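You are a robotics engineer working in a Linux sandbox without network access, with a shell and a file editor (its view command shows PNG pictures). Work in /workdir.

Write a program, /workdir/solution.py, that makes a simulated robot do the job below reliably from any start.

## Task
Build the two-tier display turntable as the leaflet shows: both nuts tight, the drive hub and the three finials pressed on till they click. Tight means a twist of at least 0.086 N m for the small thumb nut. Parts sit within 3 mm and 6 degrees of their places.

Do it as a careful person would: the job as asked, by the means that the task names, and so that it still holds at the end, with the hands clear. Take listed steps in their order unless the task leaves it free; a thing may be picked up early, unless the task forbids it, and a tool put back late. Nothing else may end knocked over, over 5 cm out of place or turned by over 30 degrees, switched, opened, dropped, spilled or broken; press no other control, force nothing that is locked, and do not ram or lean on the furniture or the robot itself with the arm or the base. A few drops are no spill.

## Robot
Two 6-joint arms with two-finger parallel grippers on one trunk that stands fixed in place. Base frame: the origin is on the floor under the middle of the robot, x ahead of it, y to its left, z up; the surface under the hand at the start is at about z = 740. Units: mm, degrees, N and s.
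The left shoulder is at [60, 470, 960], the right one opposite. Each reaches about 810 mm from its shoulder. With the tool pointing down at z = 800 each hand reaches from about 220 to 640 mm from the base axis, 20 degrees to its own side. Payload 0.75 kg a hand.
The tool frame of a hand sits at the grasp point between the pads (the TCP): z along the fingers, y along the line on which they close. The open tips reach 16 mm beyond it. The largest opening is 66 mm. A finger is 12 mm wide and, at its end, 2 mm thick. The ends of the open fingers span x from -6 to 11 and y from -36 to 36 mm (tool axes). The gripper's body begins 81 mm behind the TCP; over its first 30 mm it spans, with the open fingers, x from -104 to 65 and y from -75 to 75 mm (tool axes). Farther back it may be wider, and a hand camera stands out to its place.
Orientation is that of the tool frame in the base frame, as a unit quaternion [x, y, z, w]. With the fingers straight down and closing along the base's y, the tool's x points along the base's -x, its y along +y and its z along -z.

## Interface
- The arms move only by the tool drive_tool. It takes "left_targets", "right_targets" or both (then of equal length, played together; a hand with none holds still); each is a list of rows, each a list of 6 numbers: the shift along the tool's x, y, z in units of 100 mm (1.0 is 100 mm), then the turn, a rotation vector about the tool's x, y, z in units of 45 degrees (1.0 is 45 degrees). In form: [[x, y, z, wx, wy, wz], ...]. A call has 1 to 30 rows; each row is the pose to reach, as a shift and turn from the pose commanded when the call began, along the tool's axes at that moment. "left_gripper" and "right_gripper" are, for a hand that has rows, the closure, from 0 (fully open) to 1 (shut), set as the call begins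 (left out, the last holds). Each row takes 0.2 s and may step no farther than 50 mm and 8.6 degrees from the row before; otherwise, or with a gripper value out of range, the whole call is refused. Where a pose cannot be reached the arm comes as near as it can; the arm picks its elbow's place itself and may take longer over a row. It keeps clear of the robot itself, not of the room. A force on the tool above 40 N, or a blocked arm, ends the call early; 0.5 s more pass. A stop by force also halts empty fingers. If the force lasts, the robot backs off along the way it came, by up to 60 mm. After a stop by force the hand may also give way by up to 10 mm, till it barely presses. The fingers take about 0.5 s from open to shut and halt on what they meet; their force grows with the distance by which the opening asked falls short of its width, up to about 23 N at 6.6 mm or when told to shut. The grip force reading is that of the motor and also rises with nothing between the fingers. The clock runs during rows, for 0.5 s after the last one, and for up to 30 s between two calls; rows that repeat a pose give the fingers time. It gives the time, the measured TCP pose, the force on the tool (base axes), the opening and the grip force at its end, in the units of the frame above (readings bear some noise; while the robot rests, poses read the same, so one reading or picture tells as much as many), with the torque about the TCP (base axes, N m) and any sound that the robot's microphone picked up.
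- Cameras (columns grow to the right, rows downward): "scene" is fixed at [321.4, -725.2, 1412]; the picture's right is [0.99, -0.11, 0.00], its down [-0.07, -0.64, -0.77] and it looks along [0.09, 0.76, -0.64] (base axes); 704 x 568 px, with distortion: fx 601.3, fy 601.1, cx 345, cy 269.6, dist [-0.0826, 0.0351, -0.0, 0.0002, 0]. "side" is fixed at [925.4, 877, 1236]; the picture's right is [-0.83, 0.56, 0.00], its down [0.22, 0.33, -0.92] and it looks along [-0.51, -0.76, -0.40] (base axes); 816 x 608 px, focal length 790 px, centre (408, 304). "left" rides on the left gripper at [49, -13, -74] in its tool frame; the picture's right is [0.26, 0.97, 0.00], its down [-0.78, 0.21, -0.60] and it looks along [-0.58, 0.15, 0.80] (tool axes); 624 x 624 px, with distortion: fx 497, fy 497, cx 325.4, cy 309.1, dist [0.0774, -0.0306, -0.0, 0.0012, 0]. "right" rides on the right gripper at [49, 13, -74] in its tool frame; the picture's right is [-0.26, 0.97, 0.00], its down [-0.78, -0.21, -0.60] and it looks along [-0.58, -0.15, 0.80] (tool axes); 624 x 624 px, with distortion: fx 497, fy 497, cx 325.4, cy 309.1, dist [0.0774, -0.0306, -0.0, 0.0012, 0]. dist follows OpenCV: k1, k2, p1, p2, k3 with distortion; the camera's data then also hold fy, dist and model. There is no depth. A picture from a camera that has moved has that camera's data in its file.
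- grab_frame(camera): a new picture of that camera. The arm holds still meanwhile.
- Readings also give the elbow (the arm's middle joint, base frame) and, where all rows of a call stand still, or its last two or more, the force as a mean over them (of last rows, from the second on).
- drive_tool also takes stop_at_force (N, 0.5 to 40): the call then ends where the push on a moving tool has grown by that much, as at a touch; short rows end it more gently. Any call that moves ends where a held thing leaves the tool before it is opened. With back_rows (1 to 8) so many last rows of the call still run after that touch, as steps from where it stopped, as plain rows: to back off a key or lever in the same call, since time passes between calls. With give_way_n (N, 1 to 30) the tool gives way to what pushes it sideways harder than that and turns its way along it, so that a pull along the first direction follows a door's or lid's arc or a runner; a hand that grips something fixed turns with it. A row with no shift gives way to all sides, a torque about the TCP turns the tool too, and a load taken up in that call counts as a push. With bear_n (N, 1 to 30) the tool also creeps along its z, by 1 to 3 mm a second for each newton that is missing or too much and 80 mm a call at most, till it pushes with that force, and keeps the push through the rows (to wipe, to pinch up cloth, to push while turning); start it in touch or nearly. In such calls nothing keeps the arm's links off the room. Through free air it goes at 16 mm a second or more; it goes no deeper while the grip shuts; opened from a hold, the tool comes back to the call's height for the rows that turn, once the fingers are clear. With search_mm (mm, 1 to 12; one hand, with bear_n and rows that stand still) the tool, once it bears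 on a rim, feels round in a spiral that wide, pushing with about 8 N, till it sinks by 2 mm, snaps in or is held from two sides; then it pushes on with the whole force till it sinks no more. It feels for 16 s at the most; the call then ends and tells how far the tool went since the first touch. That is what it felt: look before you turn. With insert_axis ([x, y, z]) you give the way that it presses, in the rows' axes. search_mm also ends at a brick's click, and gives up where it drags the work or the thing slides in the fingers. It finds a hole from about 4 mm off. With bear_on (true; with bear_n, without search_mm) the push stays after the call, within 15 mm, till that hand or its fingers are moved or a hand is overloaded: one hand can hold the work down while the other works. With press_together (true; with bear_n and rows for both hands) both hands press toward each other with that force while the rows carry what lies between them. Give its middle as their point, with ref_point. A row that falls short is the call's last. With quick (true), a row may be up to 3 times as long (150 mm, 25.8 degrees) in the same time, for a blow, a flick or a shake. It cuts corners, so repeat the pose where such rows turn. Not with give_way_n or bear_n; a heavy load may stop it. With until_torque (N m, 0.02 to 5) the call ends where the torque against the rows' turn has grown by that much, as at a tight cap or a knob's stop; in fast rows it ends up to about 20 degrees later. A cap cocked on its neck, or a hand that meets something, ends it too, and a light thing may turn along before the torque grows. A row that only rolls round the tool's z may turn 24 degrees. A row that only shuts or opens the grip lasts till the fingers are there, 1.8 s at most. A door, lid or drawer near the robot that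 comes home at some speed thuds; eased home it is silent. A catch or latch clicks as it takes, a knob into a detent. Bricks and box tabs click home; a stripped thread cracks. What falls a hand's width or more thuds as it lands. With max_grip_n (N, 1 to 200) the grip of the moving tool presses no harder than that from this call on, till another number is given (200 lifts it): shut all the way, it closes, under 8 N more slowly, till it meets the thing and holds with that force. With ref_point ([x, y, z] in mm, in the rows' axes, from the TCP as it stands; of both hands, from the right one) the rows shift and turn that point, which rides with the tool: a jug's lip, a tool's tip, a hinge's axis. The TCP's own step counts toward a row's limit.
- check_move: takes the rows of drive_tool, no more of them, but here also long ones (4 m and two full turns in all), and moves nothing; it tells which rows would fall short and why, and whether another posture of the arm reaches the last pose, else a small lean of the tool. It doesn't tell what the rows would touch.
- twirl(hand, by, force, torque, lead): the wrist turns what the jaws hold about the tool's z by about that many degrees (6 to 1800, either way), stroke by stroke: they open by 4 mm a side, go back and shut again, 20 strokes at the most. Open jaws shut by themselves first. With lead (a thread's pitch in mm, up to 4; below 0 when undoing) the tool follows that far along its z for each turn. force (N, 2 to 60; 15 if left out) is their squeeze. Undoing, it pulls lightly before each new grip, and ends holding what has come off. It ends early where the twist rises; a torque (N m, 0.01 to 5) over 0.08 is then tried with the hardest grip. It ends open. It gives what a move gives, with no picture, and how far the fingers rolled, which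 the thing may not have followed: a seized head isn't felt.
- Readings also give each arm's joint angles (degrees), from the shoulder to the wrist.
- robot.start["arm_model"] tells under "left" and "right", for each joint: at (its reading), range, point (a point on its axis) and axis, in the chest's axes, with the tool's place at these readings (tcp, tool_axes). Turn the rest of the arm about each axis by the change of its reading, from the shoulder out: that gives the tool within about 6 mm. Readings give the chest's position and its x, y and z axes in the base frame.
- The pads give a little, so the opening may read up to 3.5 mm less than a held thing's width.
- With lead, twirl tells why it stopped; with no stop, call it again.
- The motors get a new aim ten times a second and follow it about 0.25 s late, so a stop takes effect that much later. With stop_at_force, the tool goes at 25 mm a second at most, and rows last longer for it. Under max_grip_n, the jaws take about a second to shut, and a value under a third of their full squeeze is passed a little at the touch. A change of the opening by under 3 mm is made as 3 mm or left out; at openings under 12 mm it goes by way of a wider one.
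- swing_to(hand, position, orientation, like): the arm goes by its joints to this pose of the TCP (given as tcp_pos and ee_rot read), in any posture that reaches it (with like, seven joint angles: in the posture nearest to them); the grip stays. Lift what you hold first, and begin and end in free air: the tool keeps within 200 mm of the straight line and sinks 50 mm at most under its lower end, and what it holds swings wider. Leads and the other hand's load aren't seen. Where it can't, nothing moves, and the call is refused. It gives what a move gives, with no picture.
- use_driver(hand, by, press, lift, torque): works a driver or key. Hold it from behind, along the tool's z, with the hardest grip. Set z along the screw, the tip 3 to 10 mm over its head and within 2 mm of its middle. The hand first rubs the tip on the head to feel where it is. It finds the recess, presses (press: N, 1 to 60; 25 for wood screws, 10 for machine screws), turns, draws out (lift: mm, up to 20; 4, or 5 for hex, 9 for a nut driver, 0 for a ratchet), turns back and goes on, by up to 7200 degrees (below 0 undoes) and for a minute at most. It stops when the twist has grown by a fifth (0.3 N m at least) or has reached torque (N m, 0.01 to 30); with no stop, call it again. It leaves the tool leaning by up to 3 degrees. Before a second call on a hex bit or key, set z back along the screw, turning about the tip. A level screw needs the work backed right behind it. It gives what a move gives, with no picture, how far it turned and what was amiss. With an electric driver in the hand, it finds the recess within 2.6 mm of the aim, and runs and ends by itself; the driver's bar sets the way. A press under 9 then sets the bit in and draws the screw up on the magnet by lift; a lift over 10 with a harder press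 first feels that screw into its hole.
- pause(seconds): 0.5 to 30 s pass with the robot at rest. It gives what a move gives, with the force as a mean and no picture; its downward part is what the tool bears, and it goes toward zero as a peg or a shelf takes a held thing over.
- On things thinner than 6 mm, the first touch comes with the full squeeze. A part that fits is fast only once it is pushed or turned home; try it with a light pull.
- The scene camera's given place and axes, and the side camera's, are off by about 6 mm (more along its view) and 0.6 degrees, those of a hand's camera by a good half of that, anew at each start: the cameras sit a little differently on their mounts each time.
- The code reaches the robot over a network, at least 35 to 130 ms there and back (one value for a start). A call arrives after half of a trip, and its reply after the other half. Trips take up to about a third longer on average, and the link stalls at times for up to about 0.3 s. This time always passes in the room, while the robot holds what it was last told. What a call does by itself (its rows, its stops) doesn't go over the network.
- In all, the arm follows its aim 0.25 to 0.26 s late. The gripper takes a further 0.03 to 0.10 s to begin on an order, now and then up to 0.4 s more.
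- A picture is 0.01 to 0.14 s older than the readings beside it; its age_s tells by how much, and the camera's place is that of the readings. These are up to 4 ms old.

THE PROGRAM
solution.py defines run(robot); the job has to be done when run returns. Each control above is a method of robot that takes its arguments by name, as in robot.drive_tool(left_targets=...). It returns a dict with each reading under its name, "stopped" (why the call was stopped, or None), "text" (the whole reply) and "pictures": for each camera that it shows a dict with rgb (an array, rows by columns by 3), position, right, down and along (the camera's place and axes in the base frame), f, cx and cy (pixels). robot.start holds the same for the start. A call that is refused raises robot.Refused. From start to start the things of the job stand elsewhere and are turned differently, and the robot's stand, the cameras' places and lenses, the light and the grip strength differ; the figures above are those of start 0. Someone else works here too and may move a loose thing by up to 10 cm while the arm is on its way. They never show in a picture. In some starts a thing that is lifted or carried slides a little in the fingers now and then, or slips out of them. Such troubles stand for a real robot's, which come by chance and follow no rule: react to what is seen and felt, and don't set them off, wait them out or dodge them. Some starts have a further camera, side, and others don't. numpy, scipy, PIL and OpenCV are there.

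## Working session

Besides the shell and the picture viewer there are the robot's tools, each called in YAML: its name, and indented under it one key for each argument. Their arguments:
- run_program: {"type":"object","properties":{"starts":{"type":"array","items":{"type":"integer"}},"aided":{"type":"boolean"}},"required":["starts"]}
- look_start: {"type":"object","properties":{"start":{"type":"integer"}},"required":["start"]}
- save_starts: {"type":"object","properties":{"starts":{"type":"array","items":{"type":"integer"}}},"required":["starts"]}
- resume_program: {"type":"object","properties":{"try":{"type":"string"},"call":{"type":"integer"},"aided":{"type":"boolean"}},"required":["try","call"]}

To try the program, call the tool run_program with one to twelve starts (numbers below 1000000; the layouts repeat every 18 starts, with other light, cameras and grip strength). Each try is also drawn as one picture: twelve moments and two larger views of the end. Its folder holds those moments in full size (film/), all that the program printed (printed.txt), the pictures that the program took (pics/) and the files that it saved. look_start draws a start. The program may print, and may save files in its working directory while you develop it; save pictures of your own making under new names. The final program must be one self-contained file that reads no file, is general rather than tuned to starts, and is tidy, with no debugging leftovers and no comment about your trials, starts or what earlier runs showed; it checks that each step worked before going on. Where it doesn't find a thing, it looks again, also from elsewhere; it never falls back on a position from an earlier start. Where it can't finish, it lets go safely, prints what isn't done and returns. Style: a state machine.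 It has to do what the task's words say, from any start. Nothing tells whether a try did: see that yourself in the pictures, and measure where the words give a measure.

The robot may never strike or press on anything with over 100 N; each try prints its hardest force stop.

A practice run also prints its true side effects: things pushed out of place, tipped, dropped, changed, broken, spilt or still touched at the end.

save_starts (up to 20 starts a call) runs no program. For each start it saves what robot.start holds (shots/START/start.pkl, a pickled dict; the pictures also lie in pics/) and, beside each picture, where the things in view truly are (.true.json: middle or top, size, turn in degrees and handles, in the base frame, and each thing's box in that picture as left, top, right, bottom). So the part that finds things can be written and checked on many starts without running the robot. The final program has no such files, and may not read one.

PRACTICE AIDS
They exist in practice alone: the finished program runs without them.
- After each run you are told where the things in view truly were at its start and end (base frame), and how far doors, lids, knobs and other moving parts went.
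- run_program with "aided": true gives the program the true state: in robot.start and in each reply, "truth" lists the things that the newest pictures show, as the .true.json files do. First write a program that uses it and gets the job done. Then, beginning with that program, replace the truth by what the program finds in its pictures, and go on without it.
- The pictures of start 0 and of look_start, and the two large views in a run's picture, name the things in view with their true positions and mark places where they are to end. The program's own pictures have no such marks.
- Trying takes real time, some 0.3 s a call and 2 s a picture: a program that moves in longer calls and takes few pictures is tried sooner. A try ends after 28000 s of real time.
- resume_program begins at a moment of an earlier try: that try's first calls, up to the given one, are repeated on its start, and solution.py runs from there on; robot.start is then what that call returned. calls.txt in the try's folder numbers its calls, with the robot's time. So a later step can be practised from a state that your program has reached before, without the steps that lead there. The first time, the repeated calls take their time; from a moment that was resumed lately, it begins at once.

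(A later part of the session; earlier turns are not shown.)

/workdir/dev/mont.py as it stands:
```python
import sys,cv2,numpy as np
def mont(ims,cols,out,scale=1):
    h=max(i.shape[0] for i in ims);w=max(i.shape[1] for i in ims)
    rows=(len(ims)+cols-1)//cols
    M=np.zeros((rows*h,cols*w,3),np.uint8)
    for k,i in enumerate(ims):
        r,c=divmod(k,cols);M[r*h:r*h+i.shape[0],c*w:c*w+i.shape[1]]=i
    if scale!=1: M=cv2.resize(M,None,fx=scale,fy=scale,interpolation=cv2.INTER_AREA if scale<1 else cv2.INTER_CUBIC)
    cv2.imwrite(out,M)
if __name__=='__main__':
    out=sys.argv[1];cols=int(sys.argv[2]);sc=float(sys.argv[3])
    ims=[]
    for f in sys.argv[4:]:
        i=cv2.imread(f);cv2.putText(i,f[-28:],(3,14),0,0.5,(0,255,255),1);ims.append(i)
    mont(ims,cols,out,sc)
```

View /workdir/dev/v/a.png

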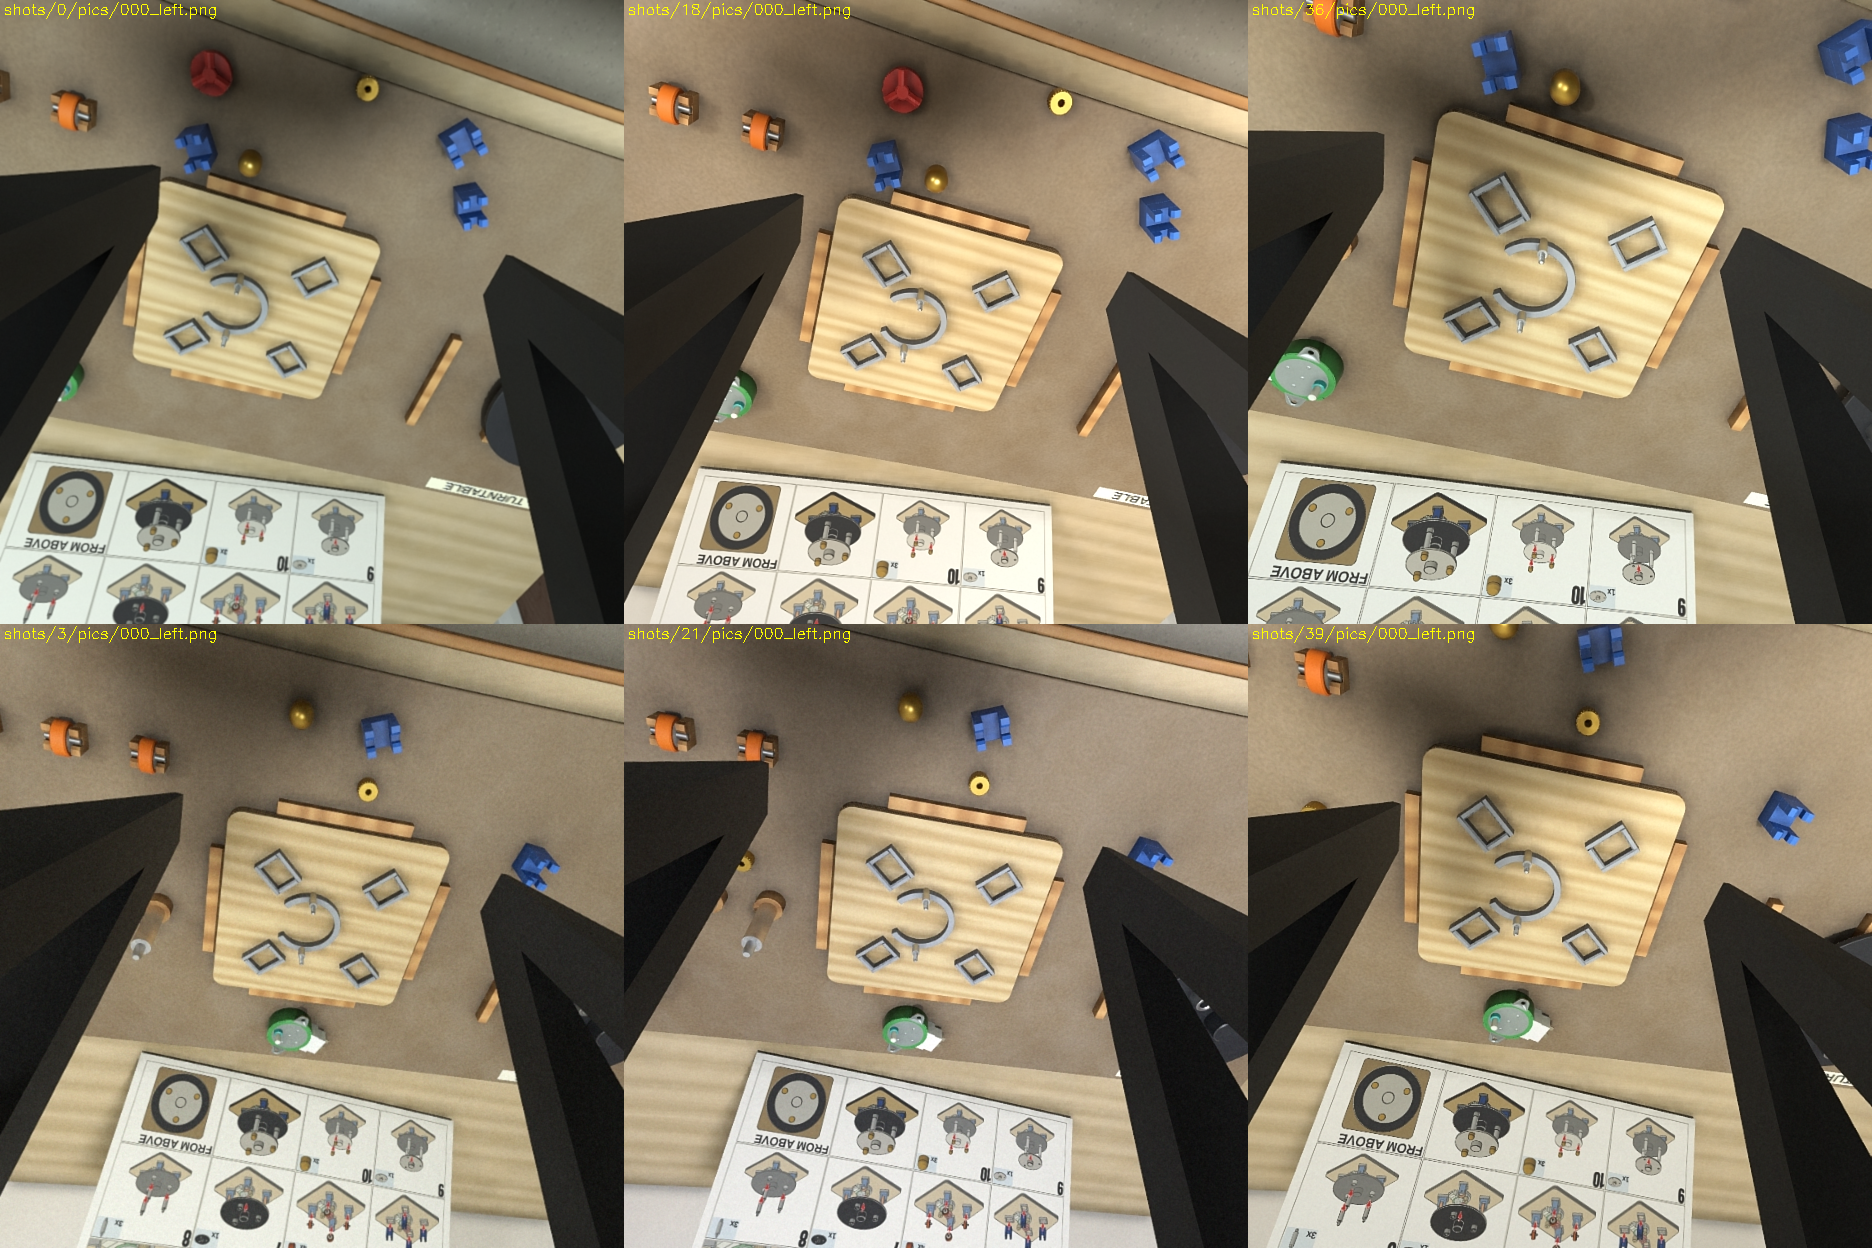

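```bash
cd /workdir; cat > solution.py <<'E'
import numpy as np, pickle, time, os, sys
from scipy.spatial.transform import Rotation as Rot
R0=np.diag([-1.,1,-1])
def Rz(a): return Rot.from_euler('z',a,degrees=True).as_matrix()
def Ry(a): return Rot.from_euler('y',a,degrees=True).as_matrix()
def Rx(a): return Rot.from_euler('x',a,degrees=True).as_matrix()
class A:
    def __init__(s,robot,h):
        s.r=robot;s.h=h;s.p=np.array(robot.start[h+'_tcp_pos'],float);s.R=R0.copy();s.log=[]
    def move(s,p,R,g=None,step=30,hold=1,**kw):
        p=np.array(p,float)
        d=s.R.T@(p-s.p);w=Rot.from_matrix(s.R.T@R).as_rotvec(degrees=True)
        n=int(max(1,np.ceil(np.linalg.norm(d)/step),np.ceil(np.linalg.norm(w)/8)))
        rows=[list(d*(i+1)/n/100)+list(w*(i+1)/n/45) for i in range(n)]
        rows+=[rows[-1]]*hold
        a={s.h+'_targets':rows}
        if g is not None:a[s.h+'_gripper']=g
        t=time.time()
        o=s.r.drive_tool(**a,**kw)
        s.p=p;s.R=R
        Rm=Rot.from_quat(o[s.h+'_ee_rot']).as_matrix()
        print('move',s.h,p,'err',np.round(np.array(o[s.h+'_tcp_pos'])-p,1),np.round(Rot.from_matrix(Rm@R.T).as_rotvec(degrees=True),2),'F',o[s.h+'_contact_force'],o['stopped'],list(o['pictures']),round(time.time()-t,2),o['t'])
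        return o
def run(robot):
    print(os.getcwd(),dir(robot),os.cpu_count())
    print(robot.start.get('truth'))
    L=A(robot,'left');Rr=A(robot,'right')
    o=L.move([520,200,1000],Ry(-25)@R0)
    print(o['text'])
    t=time.time();o=robot.grab_frame(camera='left');print(time.time()-t,o['text'],o.keys())
    print(o.get('truth'))
    for p in ([620,200,1000],[620,50,1000],[620,50,900],[620,200,900]):
        L.move(p,Ry(-25)@R0); robot.grab_frame(camera='left')
    o=robot.check_move(left_targets=[[0,0,-3,0,0,0],[0,3,-3,0,0,0],[-6,0,0,0,0,0]]);print(o)
    L.move([480,130,900],R0); robot.grab_frame(camera='left')
    L.move([480,130,830],R0); robot.grab_frame(camera='left')
    L.move([480,130,830],R0,g=0.5); robot.grab_frame(camera='left')
    L.move([480,130,830],R0,g=1); robot.grab_frame(camera='left')
    robot.grab_frame(camera='scene');robot.grab_frame(camera='side')
E
```

```text
(no output)
```

run_program:
  starts: [0]
  aided: true

```text
start 0: the program ran to its end; ended at 17 s after 21 calls; force stops 0; side effects: none; picture: runs/004_start0/film.png
truly, at the start (base frame, mm): green gear motor middle [626.0, -85.0, 767.0], turned -101.0 degrees; roller bracket middle [300.0, 208.0, 766.0], turned 138.0 degrees; orange roller middle [365.0, -65.0, 762.0], turned -179.0 degrees; roller bracket middle [361.0, 23.0, 766.0], turned 29.0 degrees; orange roller middle [365.0, -123.0, 762.0], turned -179.0 degrees; roller bracket middle [311.0, 502.0, 766.0], turned 119.0 degrees; orange roller middle [365.0, -181.0, 762.0], turned -179.0 degrees; roller bracket middle [342.0, 236.0, 766.0], turned 29.0 degrees; orange roller middle [365.0, -239.0, 762.0], turned -179.0 degrees; black platter middle [523.0, 445.0, 766.0], turned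 -32.0 degrees; pillar middle [505.0, -60.0, 788.0], turned -90.0 degrees; pillar middle [505.0, -110.0, 788.0], turned -90.0 degrees; pillar middle [505.0, -160.0, 788.0], turned -90.0 degrees; white upper tier middle [595.0, -220.0, 771.0], turned -90.0 degrees; small thumb nut middle [287.0, 130.0, 755.0], turned 142.0 degrees; small thumb nut middle [587.0, -357.0, 747.0], turned 173.0 degrees
truly, at the end (base frame, mm): green gear motor middle [626.0, -85.0, 767.0], turned -101.0 degrees; roller bracket middle [300.0, 208.0, 766.0], turned 138.0 degrees; orange roller middle [365.0, -65.0, 762.0], turned -179.0 degrees; roller bracket middle [361.0, 23.0, 766.0], turned 29.0 degrees; orange roller middle [365.0, -123.0, 762.0], turned -179.0 degrees; roller bracket middle [311.0, 502.0, 766.0], turned 119.0 degrees; orange roller middle [365.0, -181.0, 762.0], turned -179.0 degrees; roller bracket middle [342.0, 236.0, 766.0], turned 29.0 degrees; orange roller middle [365.0, -239.0, 762.0], turned -179.0 degrees; black platter middle [523.0, 445.0, 766.0], turned -32.0 degrees; pillar middle [505.0, -60.0, 788.0], turned -90.0 degrees; pillar middle [505.0, -110.0, 788.0], turned -90.0 degrees; pillar middle [505.0, -160.0, 788.0], turned -90.0 degrees; white upper tier middle [595.0, -220.0, 771.0], turned -90.0 degrees; small thumb nut middle [287.0, 130.0, 755.0], turned 142.0 degrees; small thumb nut middle [587.0, -357.0, 747.0], turned 173.0 degrees
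, 'tilt': 0, 'foot_top_z': [749.0, 784.0]}, {'name': 'orange roller', 'centre': [365.0, -65.0, 762.0], 'size': [24.0, 24.0, 24.0], 'yaw': -179.0, 'tilt': 90, 'foot_top_z': [750.0, 774.0]}, {'name': 'roller bracket', 'centre': [361.0, 23.0, 766.0], 'size': [24.0, 18.0, 35.0], 'yaw': 29.0, 'tilt': 0, 'foot_top_z': [749.0, 784.0]}, {'name': 'orange roller', 'centre': [365.0, -123.0, 762.0], 'size': [24.0, 24.0, 24.0], 'yaw': -179.0, 'tilt': 90, 'foot_top_z': [750.0, 774.0]}, {'name': 'roller bracket', 'centre': [311.0, 502.0, 766.0], 'size': [24.0, 18.0, 35.0], 'yaw': 119.0, 'tilt': 0, 'foot_top_z': [749.0, 784.0]}, {'name': 'orange roller', 'centre': [365.0, -181.0, 762.0], 'size': [24.0, 24.0, 24.0], 'yaw': -179.0, 'tilt': 90, 'foot_top_z': [750.0, 774.0]}, {'name': 'roller bracket', 'centre': [342.0, 236.0, 766.0], 'size': [24.0, 18.0, 35.0], 'yaw': 29.0, 'tilt': 0, 'foot_top_z': [749.0, 784.0]}, {'name': 'orange roller', 'centre': [365.0, -239.0, 762.0], 'size': [24.0, 24.0, 24.0], 'yaw': -179.0, 'tilt': 90, 'foot_top_z': [750.0, 774.0]}, {'name': 'black platter', 'centre': [523.0, 445.0, 766.0], 'size': [180.0, 179.0, 32.0], 'yaw': -32.0, 'tilt': 4, 'foot_top_z': [741.0, 792.0]}, {'name': 'pillar', 'centre': [505.0, -60.0, 788.0], 'size': [16.0, 16.0, 78.0], 'yaw': -90.0, 'tilt': 0, 'foot_top_z': [749.0, 827.0]}, {'name': 'pillar', 'centre': [505.0, -110.0, 788.0], 'size': [16.0, 16.0, 78.0], 'yaw': -90.0, 'tilt': 0, 'foot_top_z': [749.0, 827.0]}, {'name': 'pillar', 'centre': [505.0, -160.0, 788.0], 'size': [16.0, 16.0, 78.0], 'yaw': -90.0, 'tilt': 0, 'foot_top_z': [749.0, 827.0]}, {'name': 'white upper tier', 'centre': [595.0, -220.0, 771.0], 'size': [132.0, 132.0, 21.0], 'yaw': -90.0, 'tilt': 0, 'foot_top_z': [761.0, 782.0]}, {'name': 'small thumb nut', 'centre': [287.0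, 130.0, 755.0], 'size': [15.0, 15.0, 12.0], 'yaw': 142.0, 'tilt': 0, 'foot_top_z': [749.0, 761.0]}, {'name': 'small thumb nut', 'centre': [587.0, -357.0, 747.0], 'size': [15.0, 15.0, 12.0], 'yaw': 173.0, 'tilt': 90, 'foot_top_z': [738.0, 757.0]}], 'pictures': {}}
move left [480. 130. 900.] err [ -1.5 119.  -14.9] [0.8  1.49 0.11] F [14.1, -7.9, -2.4] None [] 1.48 12.1
move left [480. 130. 830.] err [ -1.7 118.1   5.6] [-0.23  0.    0.11] F [2.5, -1.5, 5.2] None [] 1.09 13.7
move left [480. 130. 830.] err [ -2.  118.5   4.7] [-0.11 -0.11  0.11] F [4.1, -1.1, 3.9] None [] 0.84 15.1
move left [480. 130. 830.] err [ -2.5 117.4   3.6] [-0.34  0.11  0.23] F [-3.2, 1.1, 2.9] None [] 0.88 16.5
```

```bash
cd /workdir/runs/004_start0; ls -R . | head -50; cut -c1-400 printed.txt; cat calls.txt | cut -c1-200
```

```text
.:
calls.txt
film
film.png
pics
printed.txt
solution.py

./film:
00_0s.png
01_0s.png
02_6s.png
03_6s.png
04_6s.png
05_12s.png
06_12s.png
07_17s.png
08_17s.png
09_17s.png
10_17s.png
11_17s.png

./pics:
000_left.json
000_left.png
000_right.json
000_right.png
000_scene.json
000_scene.png
000_side.json
000_side.png
002_left.json
002_left.png
004_left.json
004_left.png
007_left.json
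007_left.png
009_left.json
009_left.png
011_left.json
011_left.png
015_left.json
015_left.png
017_left.json
017_left.png
019_left.json
019_left.png
021_left.json
021_left.png
022_scene.json
/workdir/runs/004_start0 ['Refused', '__class__', '__copy__', '__deepcopy__', '__delattr__', '__dict__', '__dir__', '__doc__', '__eq__', '__firstlineno__', '__format__', '__ge__', '__getattr__', '__getattribute__', '__getstate__', '__gt__', '__hash__', '__init__', '__init_subclass__', '__le__', '__lt__', '__module__', '__ne__', '__new__', '__reduce__', '__reduce_ex__', '__repr__', '__setattr__', '
[{'name': 'green gear motor', 'centre': [626.0, -85.0, 767.0], 'size': [72.0, 66.0, 36.0], 'yaw': -101.0, 'tilt': 0, 'foot_top_z': [749.0, 785.0]}, {'name': 'roller bracket', 'centre': [300.0, 208.0, 766.0], 'size': [24.0, 18.0, 35.0], 'yaw': 138.0, 'tilt': 0, 'foot_top_z': [749.0, 784.0]}, {'name': 'orange roller', 'centre': [365.0, -65.0, 762.0], 'size': [24.0, 24.0, 24.0], 'yaw': -179.0, 'tilt'
move left [ 520.  200. 1000.] err [-3.1 -1.5  4.1] [-0.25  0.4   0.06] F [-1.2, 1.1, 3.2] None [] 2.03 2.8
t: 2.8
left_tcp_pos: [516.9, 198.5, 1004.1]
left_ee_rot: [-0.001, 0.977, -0.002, 0.213]
left_contact_force: [-1.2, 1.1, 3.2]
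left_wrist_torque: [0.07, 0.27, 0.08]
left_grip_width: 66.1
left_grip_force: 0.1
left_joint angles: [35.9, 21.1, 0.0, 75.2, -15.6, 64.1, 40.4]
left_elbow: [192.1, 373.9, 1218.9]
right_tcp_pos: [312.6, -167.4, 1052.9]
right_ee_rot: [-0.001, 1.0, -0.005, -0.004]
right_contact_force: [-0.6, 0.6, -0.3]
right_wrist_torque: [-0.07, -0.05, -0.04]
right_grip_width: 66.1
right_grip_force: 0.1
right_joint angles: [50.2, 7.2, 0.0, 82.3, 0.0, 91.3, 50.0]
right_elbow: [122.1, -396.1, 1250.1]
left joints allow a turn about the tool's z of: [210.0, -130.0]
chest position: [-0.2, -0.2, 960.1]
chest axes: [[1.0, 0.0, 0.0], [0.0, 1.0, 0.0], [0.0, 0.0, 1.0]]
0.8557038307189941 taken dict_keys(['stopped', 'text', 'taken', 'truth', 'pictures'])
[{'name': 'green gear motor', 'centre': [626.0, -85.0, 767.0], 'size': [72.0, 66.0, 36.0], 'yaw': -101.0, 'tilt': 0, 'foot_top_z': [749.0, 785.0]}, {'name': 'roller bracket', 'centre': [300.0, 208.0, 766.0], 'size': [24.0, 18.0, 35.0], 'yaw': 138.0, 'tilt': 0, 'foot_top_z': [749.0, 784.0]}, {'name': 'orange roller', 'centre': [365.0, -65.0, 762.0], 'size': [24.0, 24.0, 24.0], 'yaw': -179.0, 'tilt'
move left [ 620.  200. 1000.] err [-1.9  0.  -0.8] [ 0.14  0.76 -0.09] F [-21.6, 11.6, -8.1] None [] 1.26 4.8
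move left [ 620.   50. 1000.] err [ -2.4 119.7  -1. ] [ 0.16  0.87 -0.2 ] F [-11.2, 7.1, -2.6] None [] 0.83 6.0
move left [620.  50. 900.] err [ -4.4 119.9 -24.4] [ 1.19  2.51 -0.09] F [22.2, -13.4, 0.5] None [] 1.31 7.8
move left [620. 200. 900.] err [ -5.8 118.9 -20.7] [0.58 2.74 0.01] F [18.1, -7.1, -2.7] None [] 1.4 9.8
{'stopped': None, 'text': 'left hand would fall short: row 3 (row 3: the arm is stretched; short by 624.0 mm and 0.0 degrees; no clear posture reaches the last pose from here)', 'left hand would fall short': 'row 3 (row 3: the arm is stretched; short by 624.0 mm and 0.0 degrees; no clear posture reaches the last pose from here)', 'truth': [{'name': 'green gear motor', 'centre': [626.0, -85.0, 767.
move left [480. 130. 900.] err [ -1.5 119.  -14.9] [0.8  1.49 0.11] F [14.1, -7.9, -2.4] None [] 1.48 12.1
move left [480. 130. 830.] err [ -1.7 118.1   5.6] [-0.23  0.    0.11] F [2.5, -1.5, 5.2] None [] 1.09 13.7
move left [480. 130. 830.] err [ -2.  118.5   4.7] [-0.11 -0.11  0.11] F [4.1, -1.1, 3.9] None [] 0.84 15.1
move left [480. 130. 830.] err [ -2.5 117.4   3.6] [-0.34  0.11  0.23] F [-3.2, 1.1, 2.9] None [] 0.88 16.5
1 2.8 s drive_tool
2 3.0 s grab_frame
3 4.8 s drive_tool
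4 4.9 s grab_frame
5 6.0 s drive_tool
6 6.1 s grab_frame
7 7.8 s drive_tool
8 7.9 s grab_frame
9 9.8 s drive_tool
10 9.9 s grab_frame
11 10.1 s check_move
12 12.1 s drive_tool
13 12.3 s grab_frame
14 13.7 s drive_tool
15 13.9 s grab_frame
16 15.1 s drive_tool
17 15.3 s grab_frame
18 16.5 s drive_tool
19 16.7 s grab_frame
20 16.8 s grab_frame
21 17.0 s grab_frame
```

```bash
cd /workdir/runs/004_start0; python3 ../../dev/mont.py ../../dev/v/a.png 3 1 pics/0{02,04,07,09,11,15,17,19,21}_left.png; cat pics/017_left.json
```

```text
{"position": [429.7, 235.3, 908.6], "right": [-0.2574, 0.9663, -0.002], "down": [0.7748, 0.2076, 0.5972], "along": [0.5776, 0.1521, -0.802], "f": 497.0, "cx": 325.4, "cy": 309.1, "fy": 497.0, "dist": [0.0774, -0.0306, -0.0, 0.0012, 0], "model": "radial", "age_s": 0.037}
```

View /workdir/dev/v/a.png

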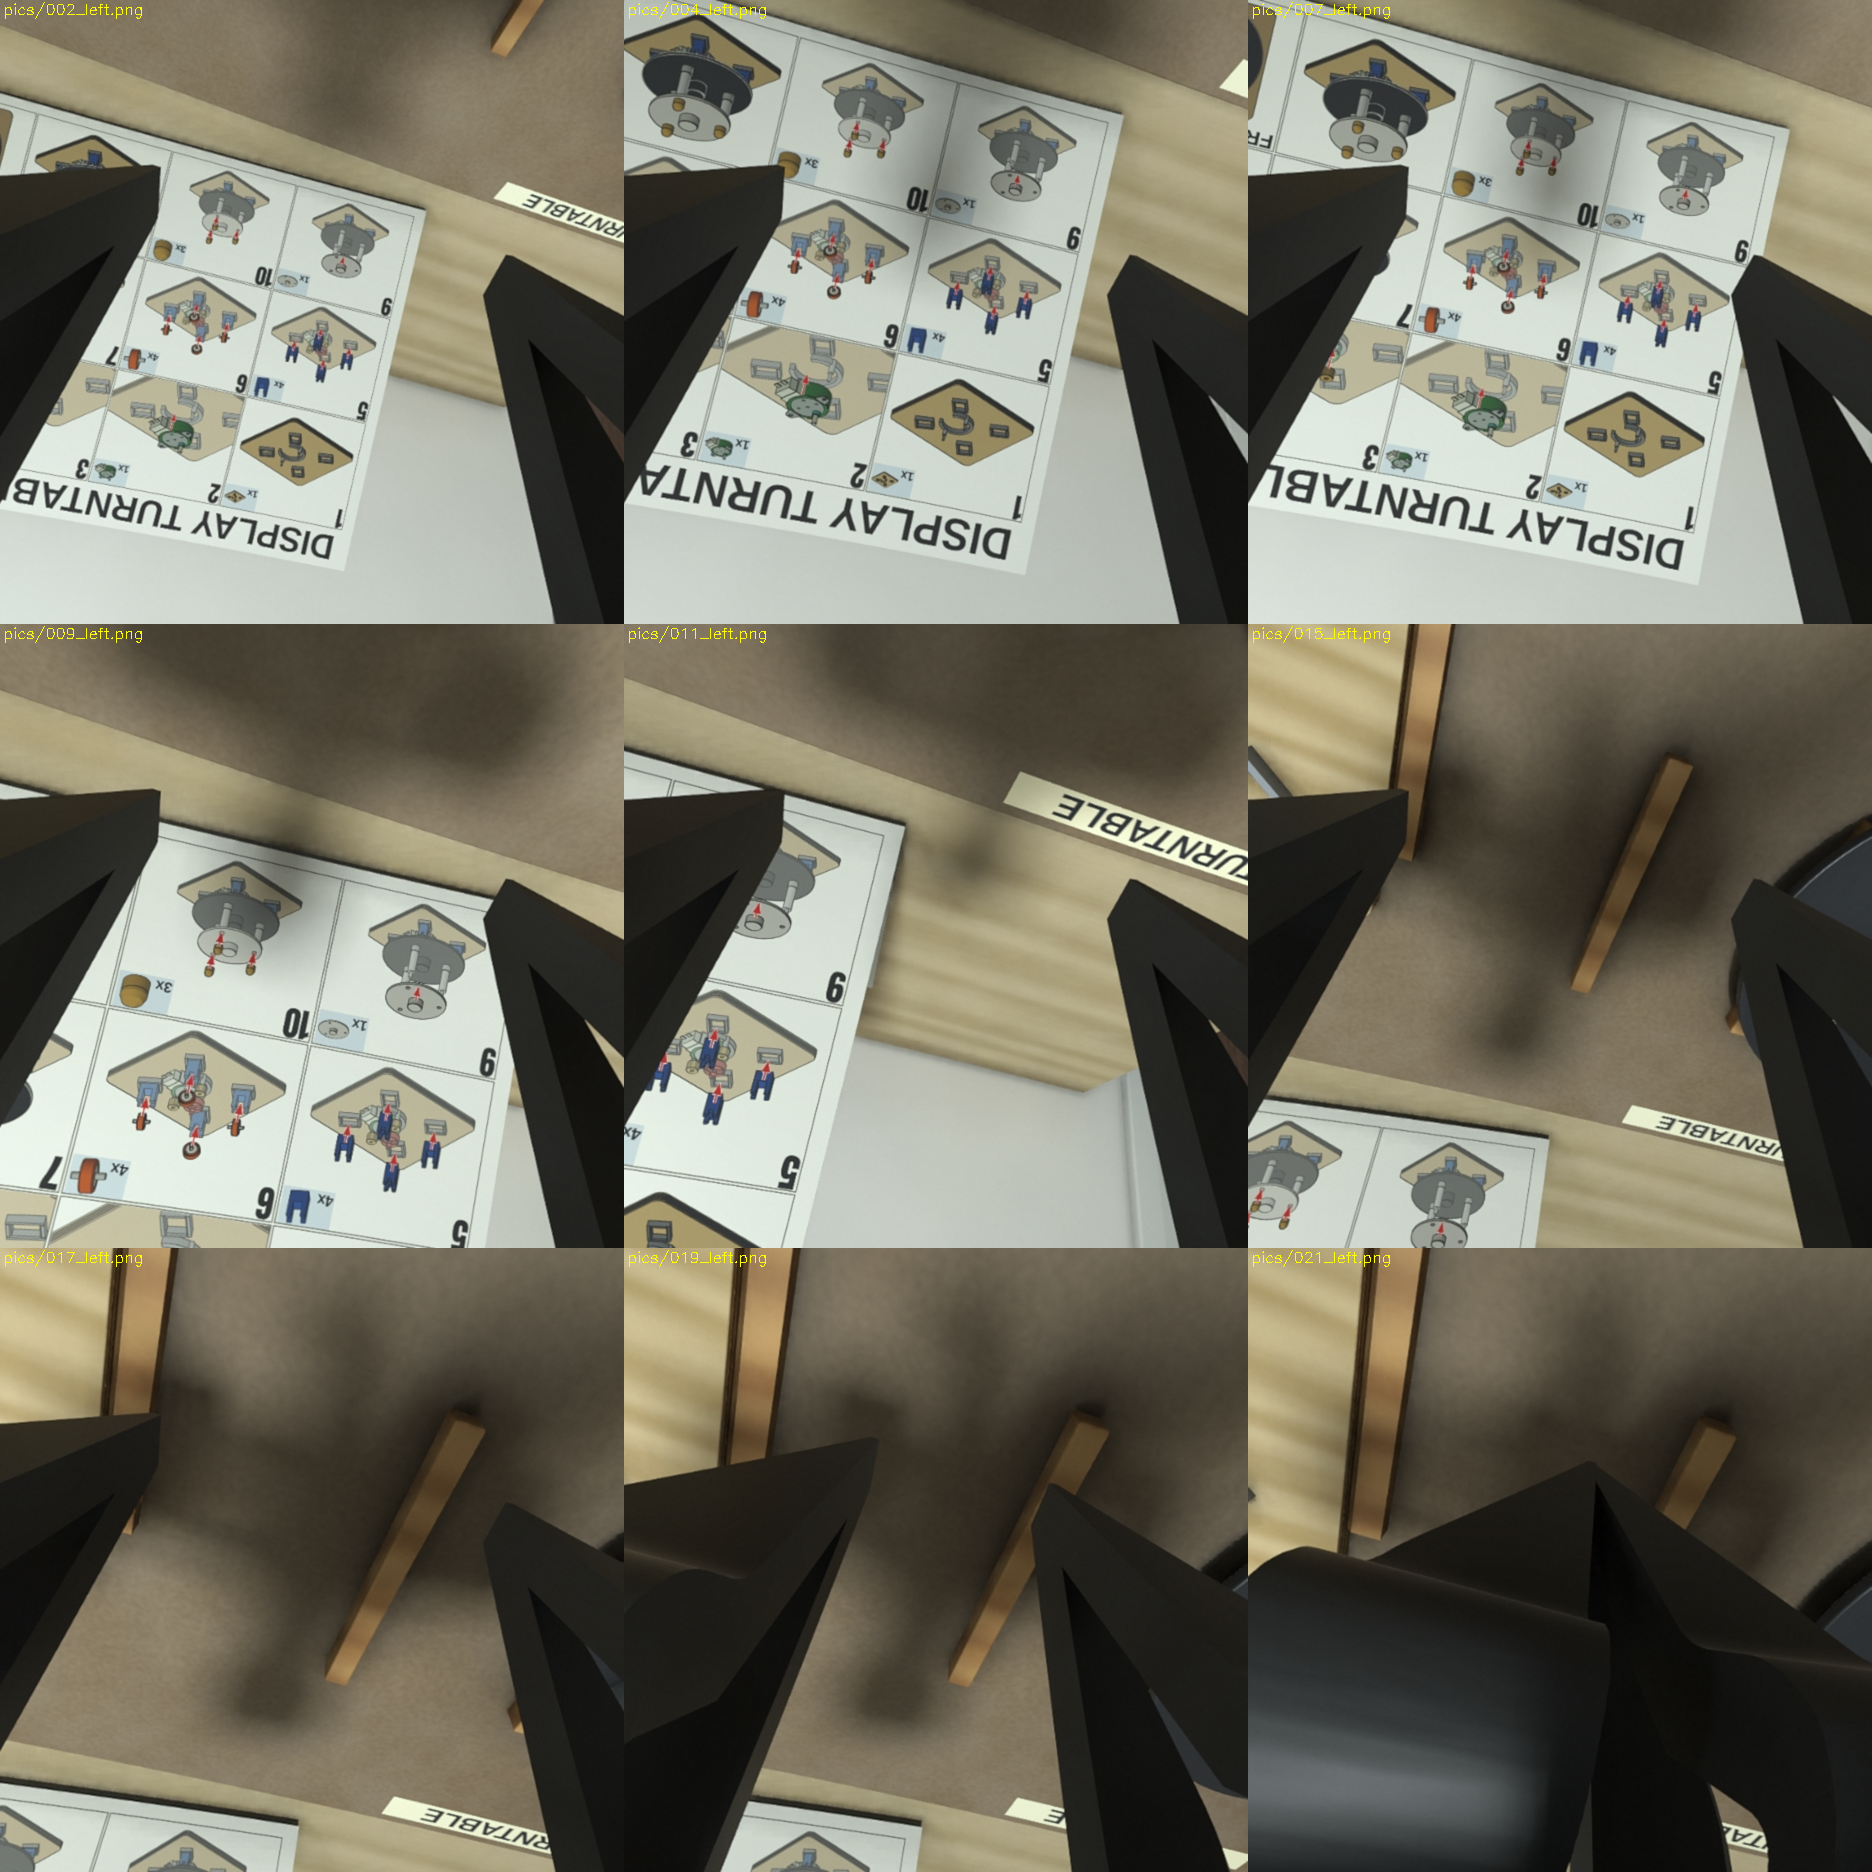

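```bash
cd /workdir; cat > dev/kin.py <<'E'
import numpy as np, pickle
from scipy.spatial.transform import Rotation as Rot
R0=np.diag([-1.,1,-1])
def Rz(a):
    c,s=np.cos(np.radians(a)),np.sin(np.radians(a));return np.array([[c,-s,0],[s,c,0],[0,0,1]])
def Ry(a):
    c,s=np.cos(np.radians(a)),np.sin(np.radians(a));return np.array([[c,0,s],[0,1,0],[-s,0,c]])
def Rx(a):
    c,s=np.cos(np.radians(a)),np.sin(np.radians(a));return np.array([[1,0,0],[0,c,-s],[0,s,c]])
L1,L2,L3,OFF=305.94,300.,199.7,11.31
SH={'left':np.array([60,470,960.]),'right':np.array([60,-470,960.])}
SG={'left':-1,'right':1}
def fk(h,q):
    s=SG[h]
    A=Rz(s*q[0]);E=SH[h]+A@Ry(q[1]+OFF)@[0,0,L1]
    F=A@Ry(q[1]+q[2]-90);W=E+F@[L2,0,0]
    G=F@Rx(s*q[3])@Ry(q[4])@Rx(s*q[5])
    R=G@Ry(-90)@R0
    return W+R[:,2]*L3,R
def ik(h,p,R):
    s=SG[h];v=p-L3*R[:,2]-SH[h]
    ph=np.degrees(np.arctan2(v[1],v[0]));r=np.hypot(v[0],v[1]);d=np.hypot(r,v[2])
    if d>L1+L2: return None
    b=np.degrees(np.arctan2(r,v[2]))
    a1=b-np.degrees(np.arccos((L1*L1+d*d-L2*L2)/(2*L1*d)));a2=b+np.degrees(np.arccos((L2*L2+d*d-L1*L1)/(2*L2*d)))
    F=Rz(ph)@Ry(a2-90);G=F.T@R@R0@Ry(90)
    q5=np.degrees(np.arccos(G[0,0]));q4=np.degrees(np.arctan2(G[1,0],-G[2,0]));q6=np.degrees(np.arctan2(G[0,1],G[0,2]))
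    return np.array([s*ph,a1-OFF,a2-a1+OFF,s*q4,q5,s*q6])
def dist(h,p,R): return np.linalg.norm(p-L3*R[:,2]-SH[h])
def radial(h,p,tilt,yaw=0):
    v=np.array(p)-SH[h];return Rz(np.degrees(np.arctan2(v[1],v[0])))@Ry(-tilt)@Rz(yaw)@R0
def joints(o,h): return np.delete(np.array(o[h+'_joint angles']),2)
class Arm:
    def __init__(s,robot,h):
        s.r=robot;s.h=h;s.p=np.array(robot.start[h+'_tcp_pos'],float);s.R=Rot.from_quat(robot.start[h+'_ee_rot']).as_matrix();s.log=[]
    def move(s,p,R,g=None,step=30,hold=1,**kw):
        p=np.array(p,float)
        assert dist(s.h,p,R)<603,(p,dist(s.h,p,R))
        d=s.R.T@(p-s.p);w=Rot.from_matrix(s.R.T@R).as_rotvec(degrees=True)
        n=int(max(1,np.ceil(np.linalg.norm(d)/step),np.ceil(np.linalg.norm(w)/8)))
        rows=[list(d*(i+1)/n/100)+list(w*(i+1)/n/45) for i in range(n)]
        rows+=[rows[-1]]*hold
        a={s.h+'_targets':rows[:30]}
        if g is not None:a[s.h+'_gripper']=g
        o=s.r.drive_tool(**a,**kw)
        s.p=p;s.R=R
        s.rep(o,'move')
        return o
    def rep(s,o,tag):
        Rm=Rot.from_quat(o[s.h+'_ee_rot']).as_matrix()
        np.set_printoptions(suppress=True,linewidth=200)
        print(tag,s.h[0],np.round(s.p),'d',round(dist(s.h,s.p,s.R)),'err',np.round(np.array(o[s.h+'_tcp_pos'])-s.p,1),np.round(Rot.from_matrix(Rm@s.R.T).as_rotvec(degrees=True),1),'dq',np.round(ik(s.h,np.array(o[s.h+'_tcp_pos']),Rm)-ik(s.h,s.p,s.R),2),'F',o[s.h+'_contact_force'],o['stopped'],o['t'])
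        s.log.append((tag,s.p.copy(),s.R.copy(),{k:v for k,v in o.items() if k not in('pictures','text')}))
    def pause(s,t):
        o=s.r.pause(seconds=t);s.rep(o,'paus');return o
if __name__=='__main__':
    for n in (0,1,8):
        st=pickle.load(open(f'shots/{n}/start.pkl','rb'))
        for h in SH:
            q=np.delete(st['arm_model'][h]['at'],2);p,R=fk(h,q)
            print(p-[0,0,960]-st['arm_model'][h]['tcp'],np.abs(R.T-st['arm_model'][h]['tool_axes']).max(),ik(h,p,R)-q, p-st[h+'_tcp_pos'])
    print(ik('left',np.array([516.9,198.5,1004.1]),Rot.from_quat([-0.001,0.977,-0.002,0.213]).as_matrix()))
E
python3 dev/kin.py
```

```text
[ 0.13874675 -0.41161069 -0.12613121] 0.0008943483865221415 [ 7.10542736e-15  4.26325641e-14 -5.68434189e-14 -5.96744876e-16
  1.42108547e-14  0.00000000e+00] [ 0.23874675 -0.51161069  0.17386879]
[ 0.18038636  0.34396182 -0.02043972] 0.0008441642261495623 [ 0.00000000e+00 -3.55271368e-15 -4.26325641e-14 -6.93889390e-18
  4.26325641e-14  0.00000000e+00] [-0.11961364  0.24396182 -0.02043972]
[ 0.24914132 -0.30908776 -0.09310859] 0.0007606588976739014 [ 0.00000000e+00  3.55271368e-15 -1.42108547e-14  1.45716772e-16
  1.42108547e-14  0.00000000e+00] [ 0.24914132 -0.10908776 -0.29310859]
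[ 0.281784    0.23361194 -0.1170744 ] 0.0008123783958455377 [ 0.00000000e+00 -1.77635684e-14  0.00000000e+00 -1.05818132e-16
  2.84217094e-14 -3.55271368e-15] [ 0.281784    0.23361194 -0.0170744 ]
[ 0.297878   -0.13800792 -0.00771533] 0.0008016267212090991 [-3.55271368e-15 -4.44089210e-15  1.42108547e-14  2.77555756e-17
 -1.42108547e-14  0.00000000e+00] [ 0.297878   -0.23800792 -0.00771533]
[ 0.07403861  0.26231163 -0.26980191] 0.0009245106543262782 [ 0.00000000e+00 -2.84217094e-14  5.68434189e-14 -4.16333634e-17
 -1.42108547e-14  7.10542736e-15] [ 0.27403861  0.16231163 -0.26980191]
[ 35.92374737  20.9689667   75.34310834 -15.56798215  64.08553512
  40.45072626]
```

```bash
cd /workdir; cat > solution.py <<'E'
import sys; sys.path.insert(0,'/workdir/dev')
from kin import *
def run(robot):
    L=Arm(robot,'left');Rr=Arm(robot,'right')
    G=lambda c='left':robot.grab_frame(camera=c)
    P=np.array([470,110,900.])
    R=radial('left',P,10)
    L.move(P,R);L.pause(0.5);L.pause(1);L.pause(3);G()
    for d in ([0,0,-40],[0,0,-80]):
        L.move(P+d,R);L.pause(0.5);L.pause(2);G()
    P=P+[0,0,-80]
    print('small z')
    for z in (2,4,6,8,10,12,14,12,10,8,6,4,2,0,-2,-4):
        L.move(P+[0,0,z],R,hold=2)
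    print('small radial')
    u=Rz(-41)@[1,0,0];v=Rz(49)@[1,0,0]
    for z in (2,4,6,8,10,8,6,4,2,0,-2,-4,-6,0):
        L.move(P+u*z,R,hold=2)
    print('small lateral')
    for z in (2,4,6,8,6,4,2,0,-2,-4,0):
        L.move(P+v*z,R,hold=2)
    print('views')
    for yaw in (0,45,90,135,90,45,0,-45,-90):
        R=radial('left',P,10,yaw)
        L.move([485,100,850],R,hold=3);G()
    pickle.dump(L.log,open('log.pkl','wb'))
E
```

```text
(no output)
```

run_program:
  starts: [0]

```text
start 0: the program ran to its end; ended at 94 s after 72 calls; force stops 0; side effects: none; picture: runs/005_start0/film.png
truly, at the start (base frame, mm): green gear motor middle [626.0, -85.0, 767.0], turned -101.0 degrees; roller bracket middle [300.0, 208.0, 766.0], turned 138.0 degrees; orange roller middle [365.0, -65.0, 762.0], turned -179.0 degrees; roller bracket middle [361.0, 23.0, 766.0], turned 29.0 degrees; orange roller middle [365.0, -123.0, 762.0], turned -179.0 degrees; roller bracket middle [311.0, 502.0, 766.0], turned 119.0 degrees; orange roller middle [365.0, -181.0, 762.0], turned -179.0 degrees; roller bracket middle [342.0, 236.0, 766.0], turned 29.0 degrees; orange roller middle [365.0, -239.0, 762.0], turned -179.0 degrees; black platter middle [523.0, 445.0, 766.0], turned -32.0 degrees; pillar middle [505.0, -60.0, 788.0], turned -90.0 degrees; pillar middle [505.0, -110.0, 788.0], turned -90.0 degrees; pillar middle [505.0, -160.0, 788.0], turned -90.0 degrees; white upper tier middle [595.0, -220.0, 771.0], turned -90.0 degrees; small thumb nut middle [287.0, 130.0, 755.0], turned 142.0 degrees; small thumb nut middle [587.0, -357.0, 747.0], turned 173.0 degrees
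truly, at the end (base frame, mm): green gear motor middle [626.0, -85.0, 767.0], turned -101.0 degrees; roller bracket middle [300.0, 208.0, 766.0], turned 138.0 degrees; orange roller middle [365.0, -65.0, 762.0], turned -179.0 degrees; roller bracket middle [361.0, 23.0, 766.0], turned 29.0 degrees; orange roller middle [365.0, -123.0, 762.0], turned -179.0 degrees; roller bracket middle [311.0, 502.0, 766.0], turned 119.0 degrees; orange roller middle [365.0, -181.0, 762.0], turned -179.0 degrees; roller bracket middle [342.0, 236.0, 766.0], turned 29.0 degrees; orange roller middle [365.0, -239.0, 762.0], turned -179.0 degrees; black platter middle [523.0, 445.0, 766.0], turned -32.0 degrees; pillar middle [505.0, -60.0, 788.0], turned -90.0 degrees; pillar middle [505.0, -110.0, 788.0], turned -90.0 degrees; pillar middle [505.0, -160.0, 788.0], turned -90.0 degrees; white upper tier middle [595.0, -220.0, 771.0], turned -90.0 degrees; small thumb nut middle [287.0, 130.0, 755.0], turned 142.0 degrees; small thumb nut middle [587.0, -357.0, 747.0], turned 173.0 degrees
115. 820.] d 514 err [ -5.2   1.3 -11.6] [0.6 1.3 0. ] dq [ 0.11  1.    0.4   0.48 -0.02 -0.09] F [-3.2, 2.4, -2.7] None 61.1
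move l [475. 116. 820.] d 514 err [ -4.9   1.3 -11.2] [0.6 1.3 0. ] dq [ 0.09  1.01  0.31  0.48  0.07 -0.11] F [-6.7, 5.5, -4.0] None 62.4
move l [474. 115. 820.] d 514 err [ -3.4   2.5 -10.7] [0.5 1.2 0. ] dq [-0.1   0.96  0.3   0.48  0.02 -0.3 ] F [-5.4, 5.3, -3.1] None 63.6
move l [473. 113. 820.] d 514 err [ -3.1   2.6 -10.7] [ 0.5  1.4 -0.1] dq [-0.2   1.04  0.15  0.69  0.16 -0.61] F [-5.9, 6.0, -2.5] None 64.9
move l [471. 112. 820.] d 514 err [ -2.9   2.6 -10.5] [0.5 1.4 0. ] dq [-0.21  1.04  0.1   0.69  0.2  -0.52] F [-6.2, 5.8, -3.4] None 66.2
move l [470. 110. 820.] d 514 err [ -3.5   2.1 -10.6] [0.5 1.4 0. ] dq [-0.13  1.03  0.15  0.68  0.17 -0.43] F [-4.5, 3.4, -1.9] None 67.5
move l [469. 108. 820.] d 514 err [ -3.4   1.6 -10.5] [ 0.5  1.4 -0.1] dq [-0.1   1.1  -0.01  0.69  0.25 -0.51] F [-3.3, 3.5, -2.4] None 68.7
move l [467. 107. 820.] d 514 err [ -3.    2.2 -10.2] [ 0.5  1.4 -0.1] dq [-0.18  1.05  0.02  0.71  0.27 -0.6 ] F [-1.6, 2.3, -3.0] None 70.0
move l [470. 110. 820.] d 514 err [ -4.2   0.9 -10.3] [0.5 1.4 0. ] dq [ 0.03  1.05  0.04  0.65  0.25 -0.26] F [-3.8, 2.2, -2.7] None 71.2
views
move l [485. 100. 850.] d 536 err [-2.7 -1.9  0.1] [-0.2  0.4 -0. ] dq [ 0.18 -0.08  0.11  0.48  0.11 -0.01] F [-13.0, 10.2, 0.2] None 72.8
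move l [485. 100. 850.] d 536 err [-2.3 -1.8  1.2] [-0.1  0.4 -0.4] dq [ 0.15 -0.07 -0.13  0.46  0.4  -0.41] F [-2.0, 1.8, 1.4] None 75.5
move l [485. 100. 850.] d 536 err [-1.  -1.5  2.1] [-0.3  0.2 -0.3] dq [ 0.04 -0.12 -0.2   0.45  0.3  -0.4 ] F [-13.2, 11.5, -0.8] None 78.1
move l [485. 100. 850.] d 536 err [-1.  -0.8  2.3] [-0.2  0.4 -0.2] dq [-0.03 -0.12 -0.26  0.51  0.52 -0.37] F [-9.3, 8.1, 0.5] None 80.7
move l [485. 100. 850.] d 536 err [-0.1 -1.   2.2] [-0.4  0.2  0.4] dq [-0.06 -0.13 -0.19  0.46  0.19  0.16] F [-3.5, 3.1, 1.1] None 83.5
move l [485. 100. 850.] d 536 err [-0.2 -0.7  2.2] [-0.3  0.2  0.5] dq [-0.03 -0.13 -0.18  0.32  0.26  0.38] F [-7.6, 7.0, 0.2] None 86.1
move l [485. 100. 850.] d 536 err [-0.1 -1.2  2.2] [-0.5  0.1  0.3] dq [-0.05 -0.16 -0.12  0.47  0.06  0.14] F [0.6, -0.6, 2.5] None 88.8
move l [485. 100. 850.] d 536 err [-0.1 -0.5  2.1] [-0.2  0.2  0.2] dq [-0.07 -0.08 -0.27  0.36  0.38 -0.02] F [3.6, -2.7, 2.2] None 91.4
move l [485. 100. 850.] d 536 err [ 0.2 -0.5  2.2] [-0.3  0.1  0.3] dq [-0.07 -0.11 -0.23  0.3   0.26  0.11] F [-5.7, 4.7, 1.0] None 94.0
```

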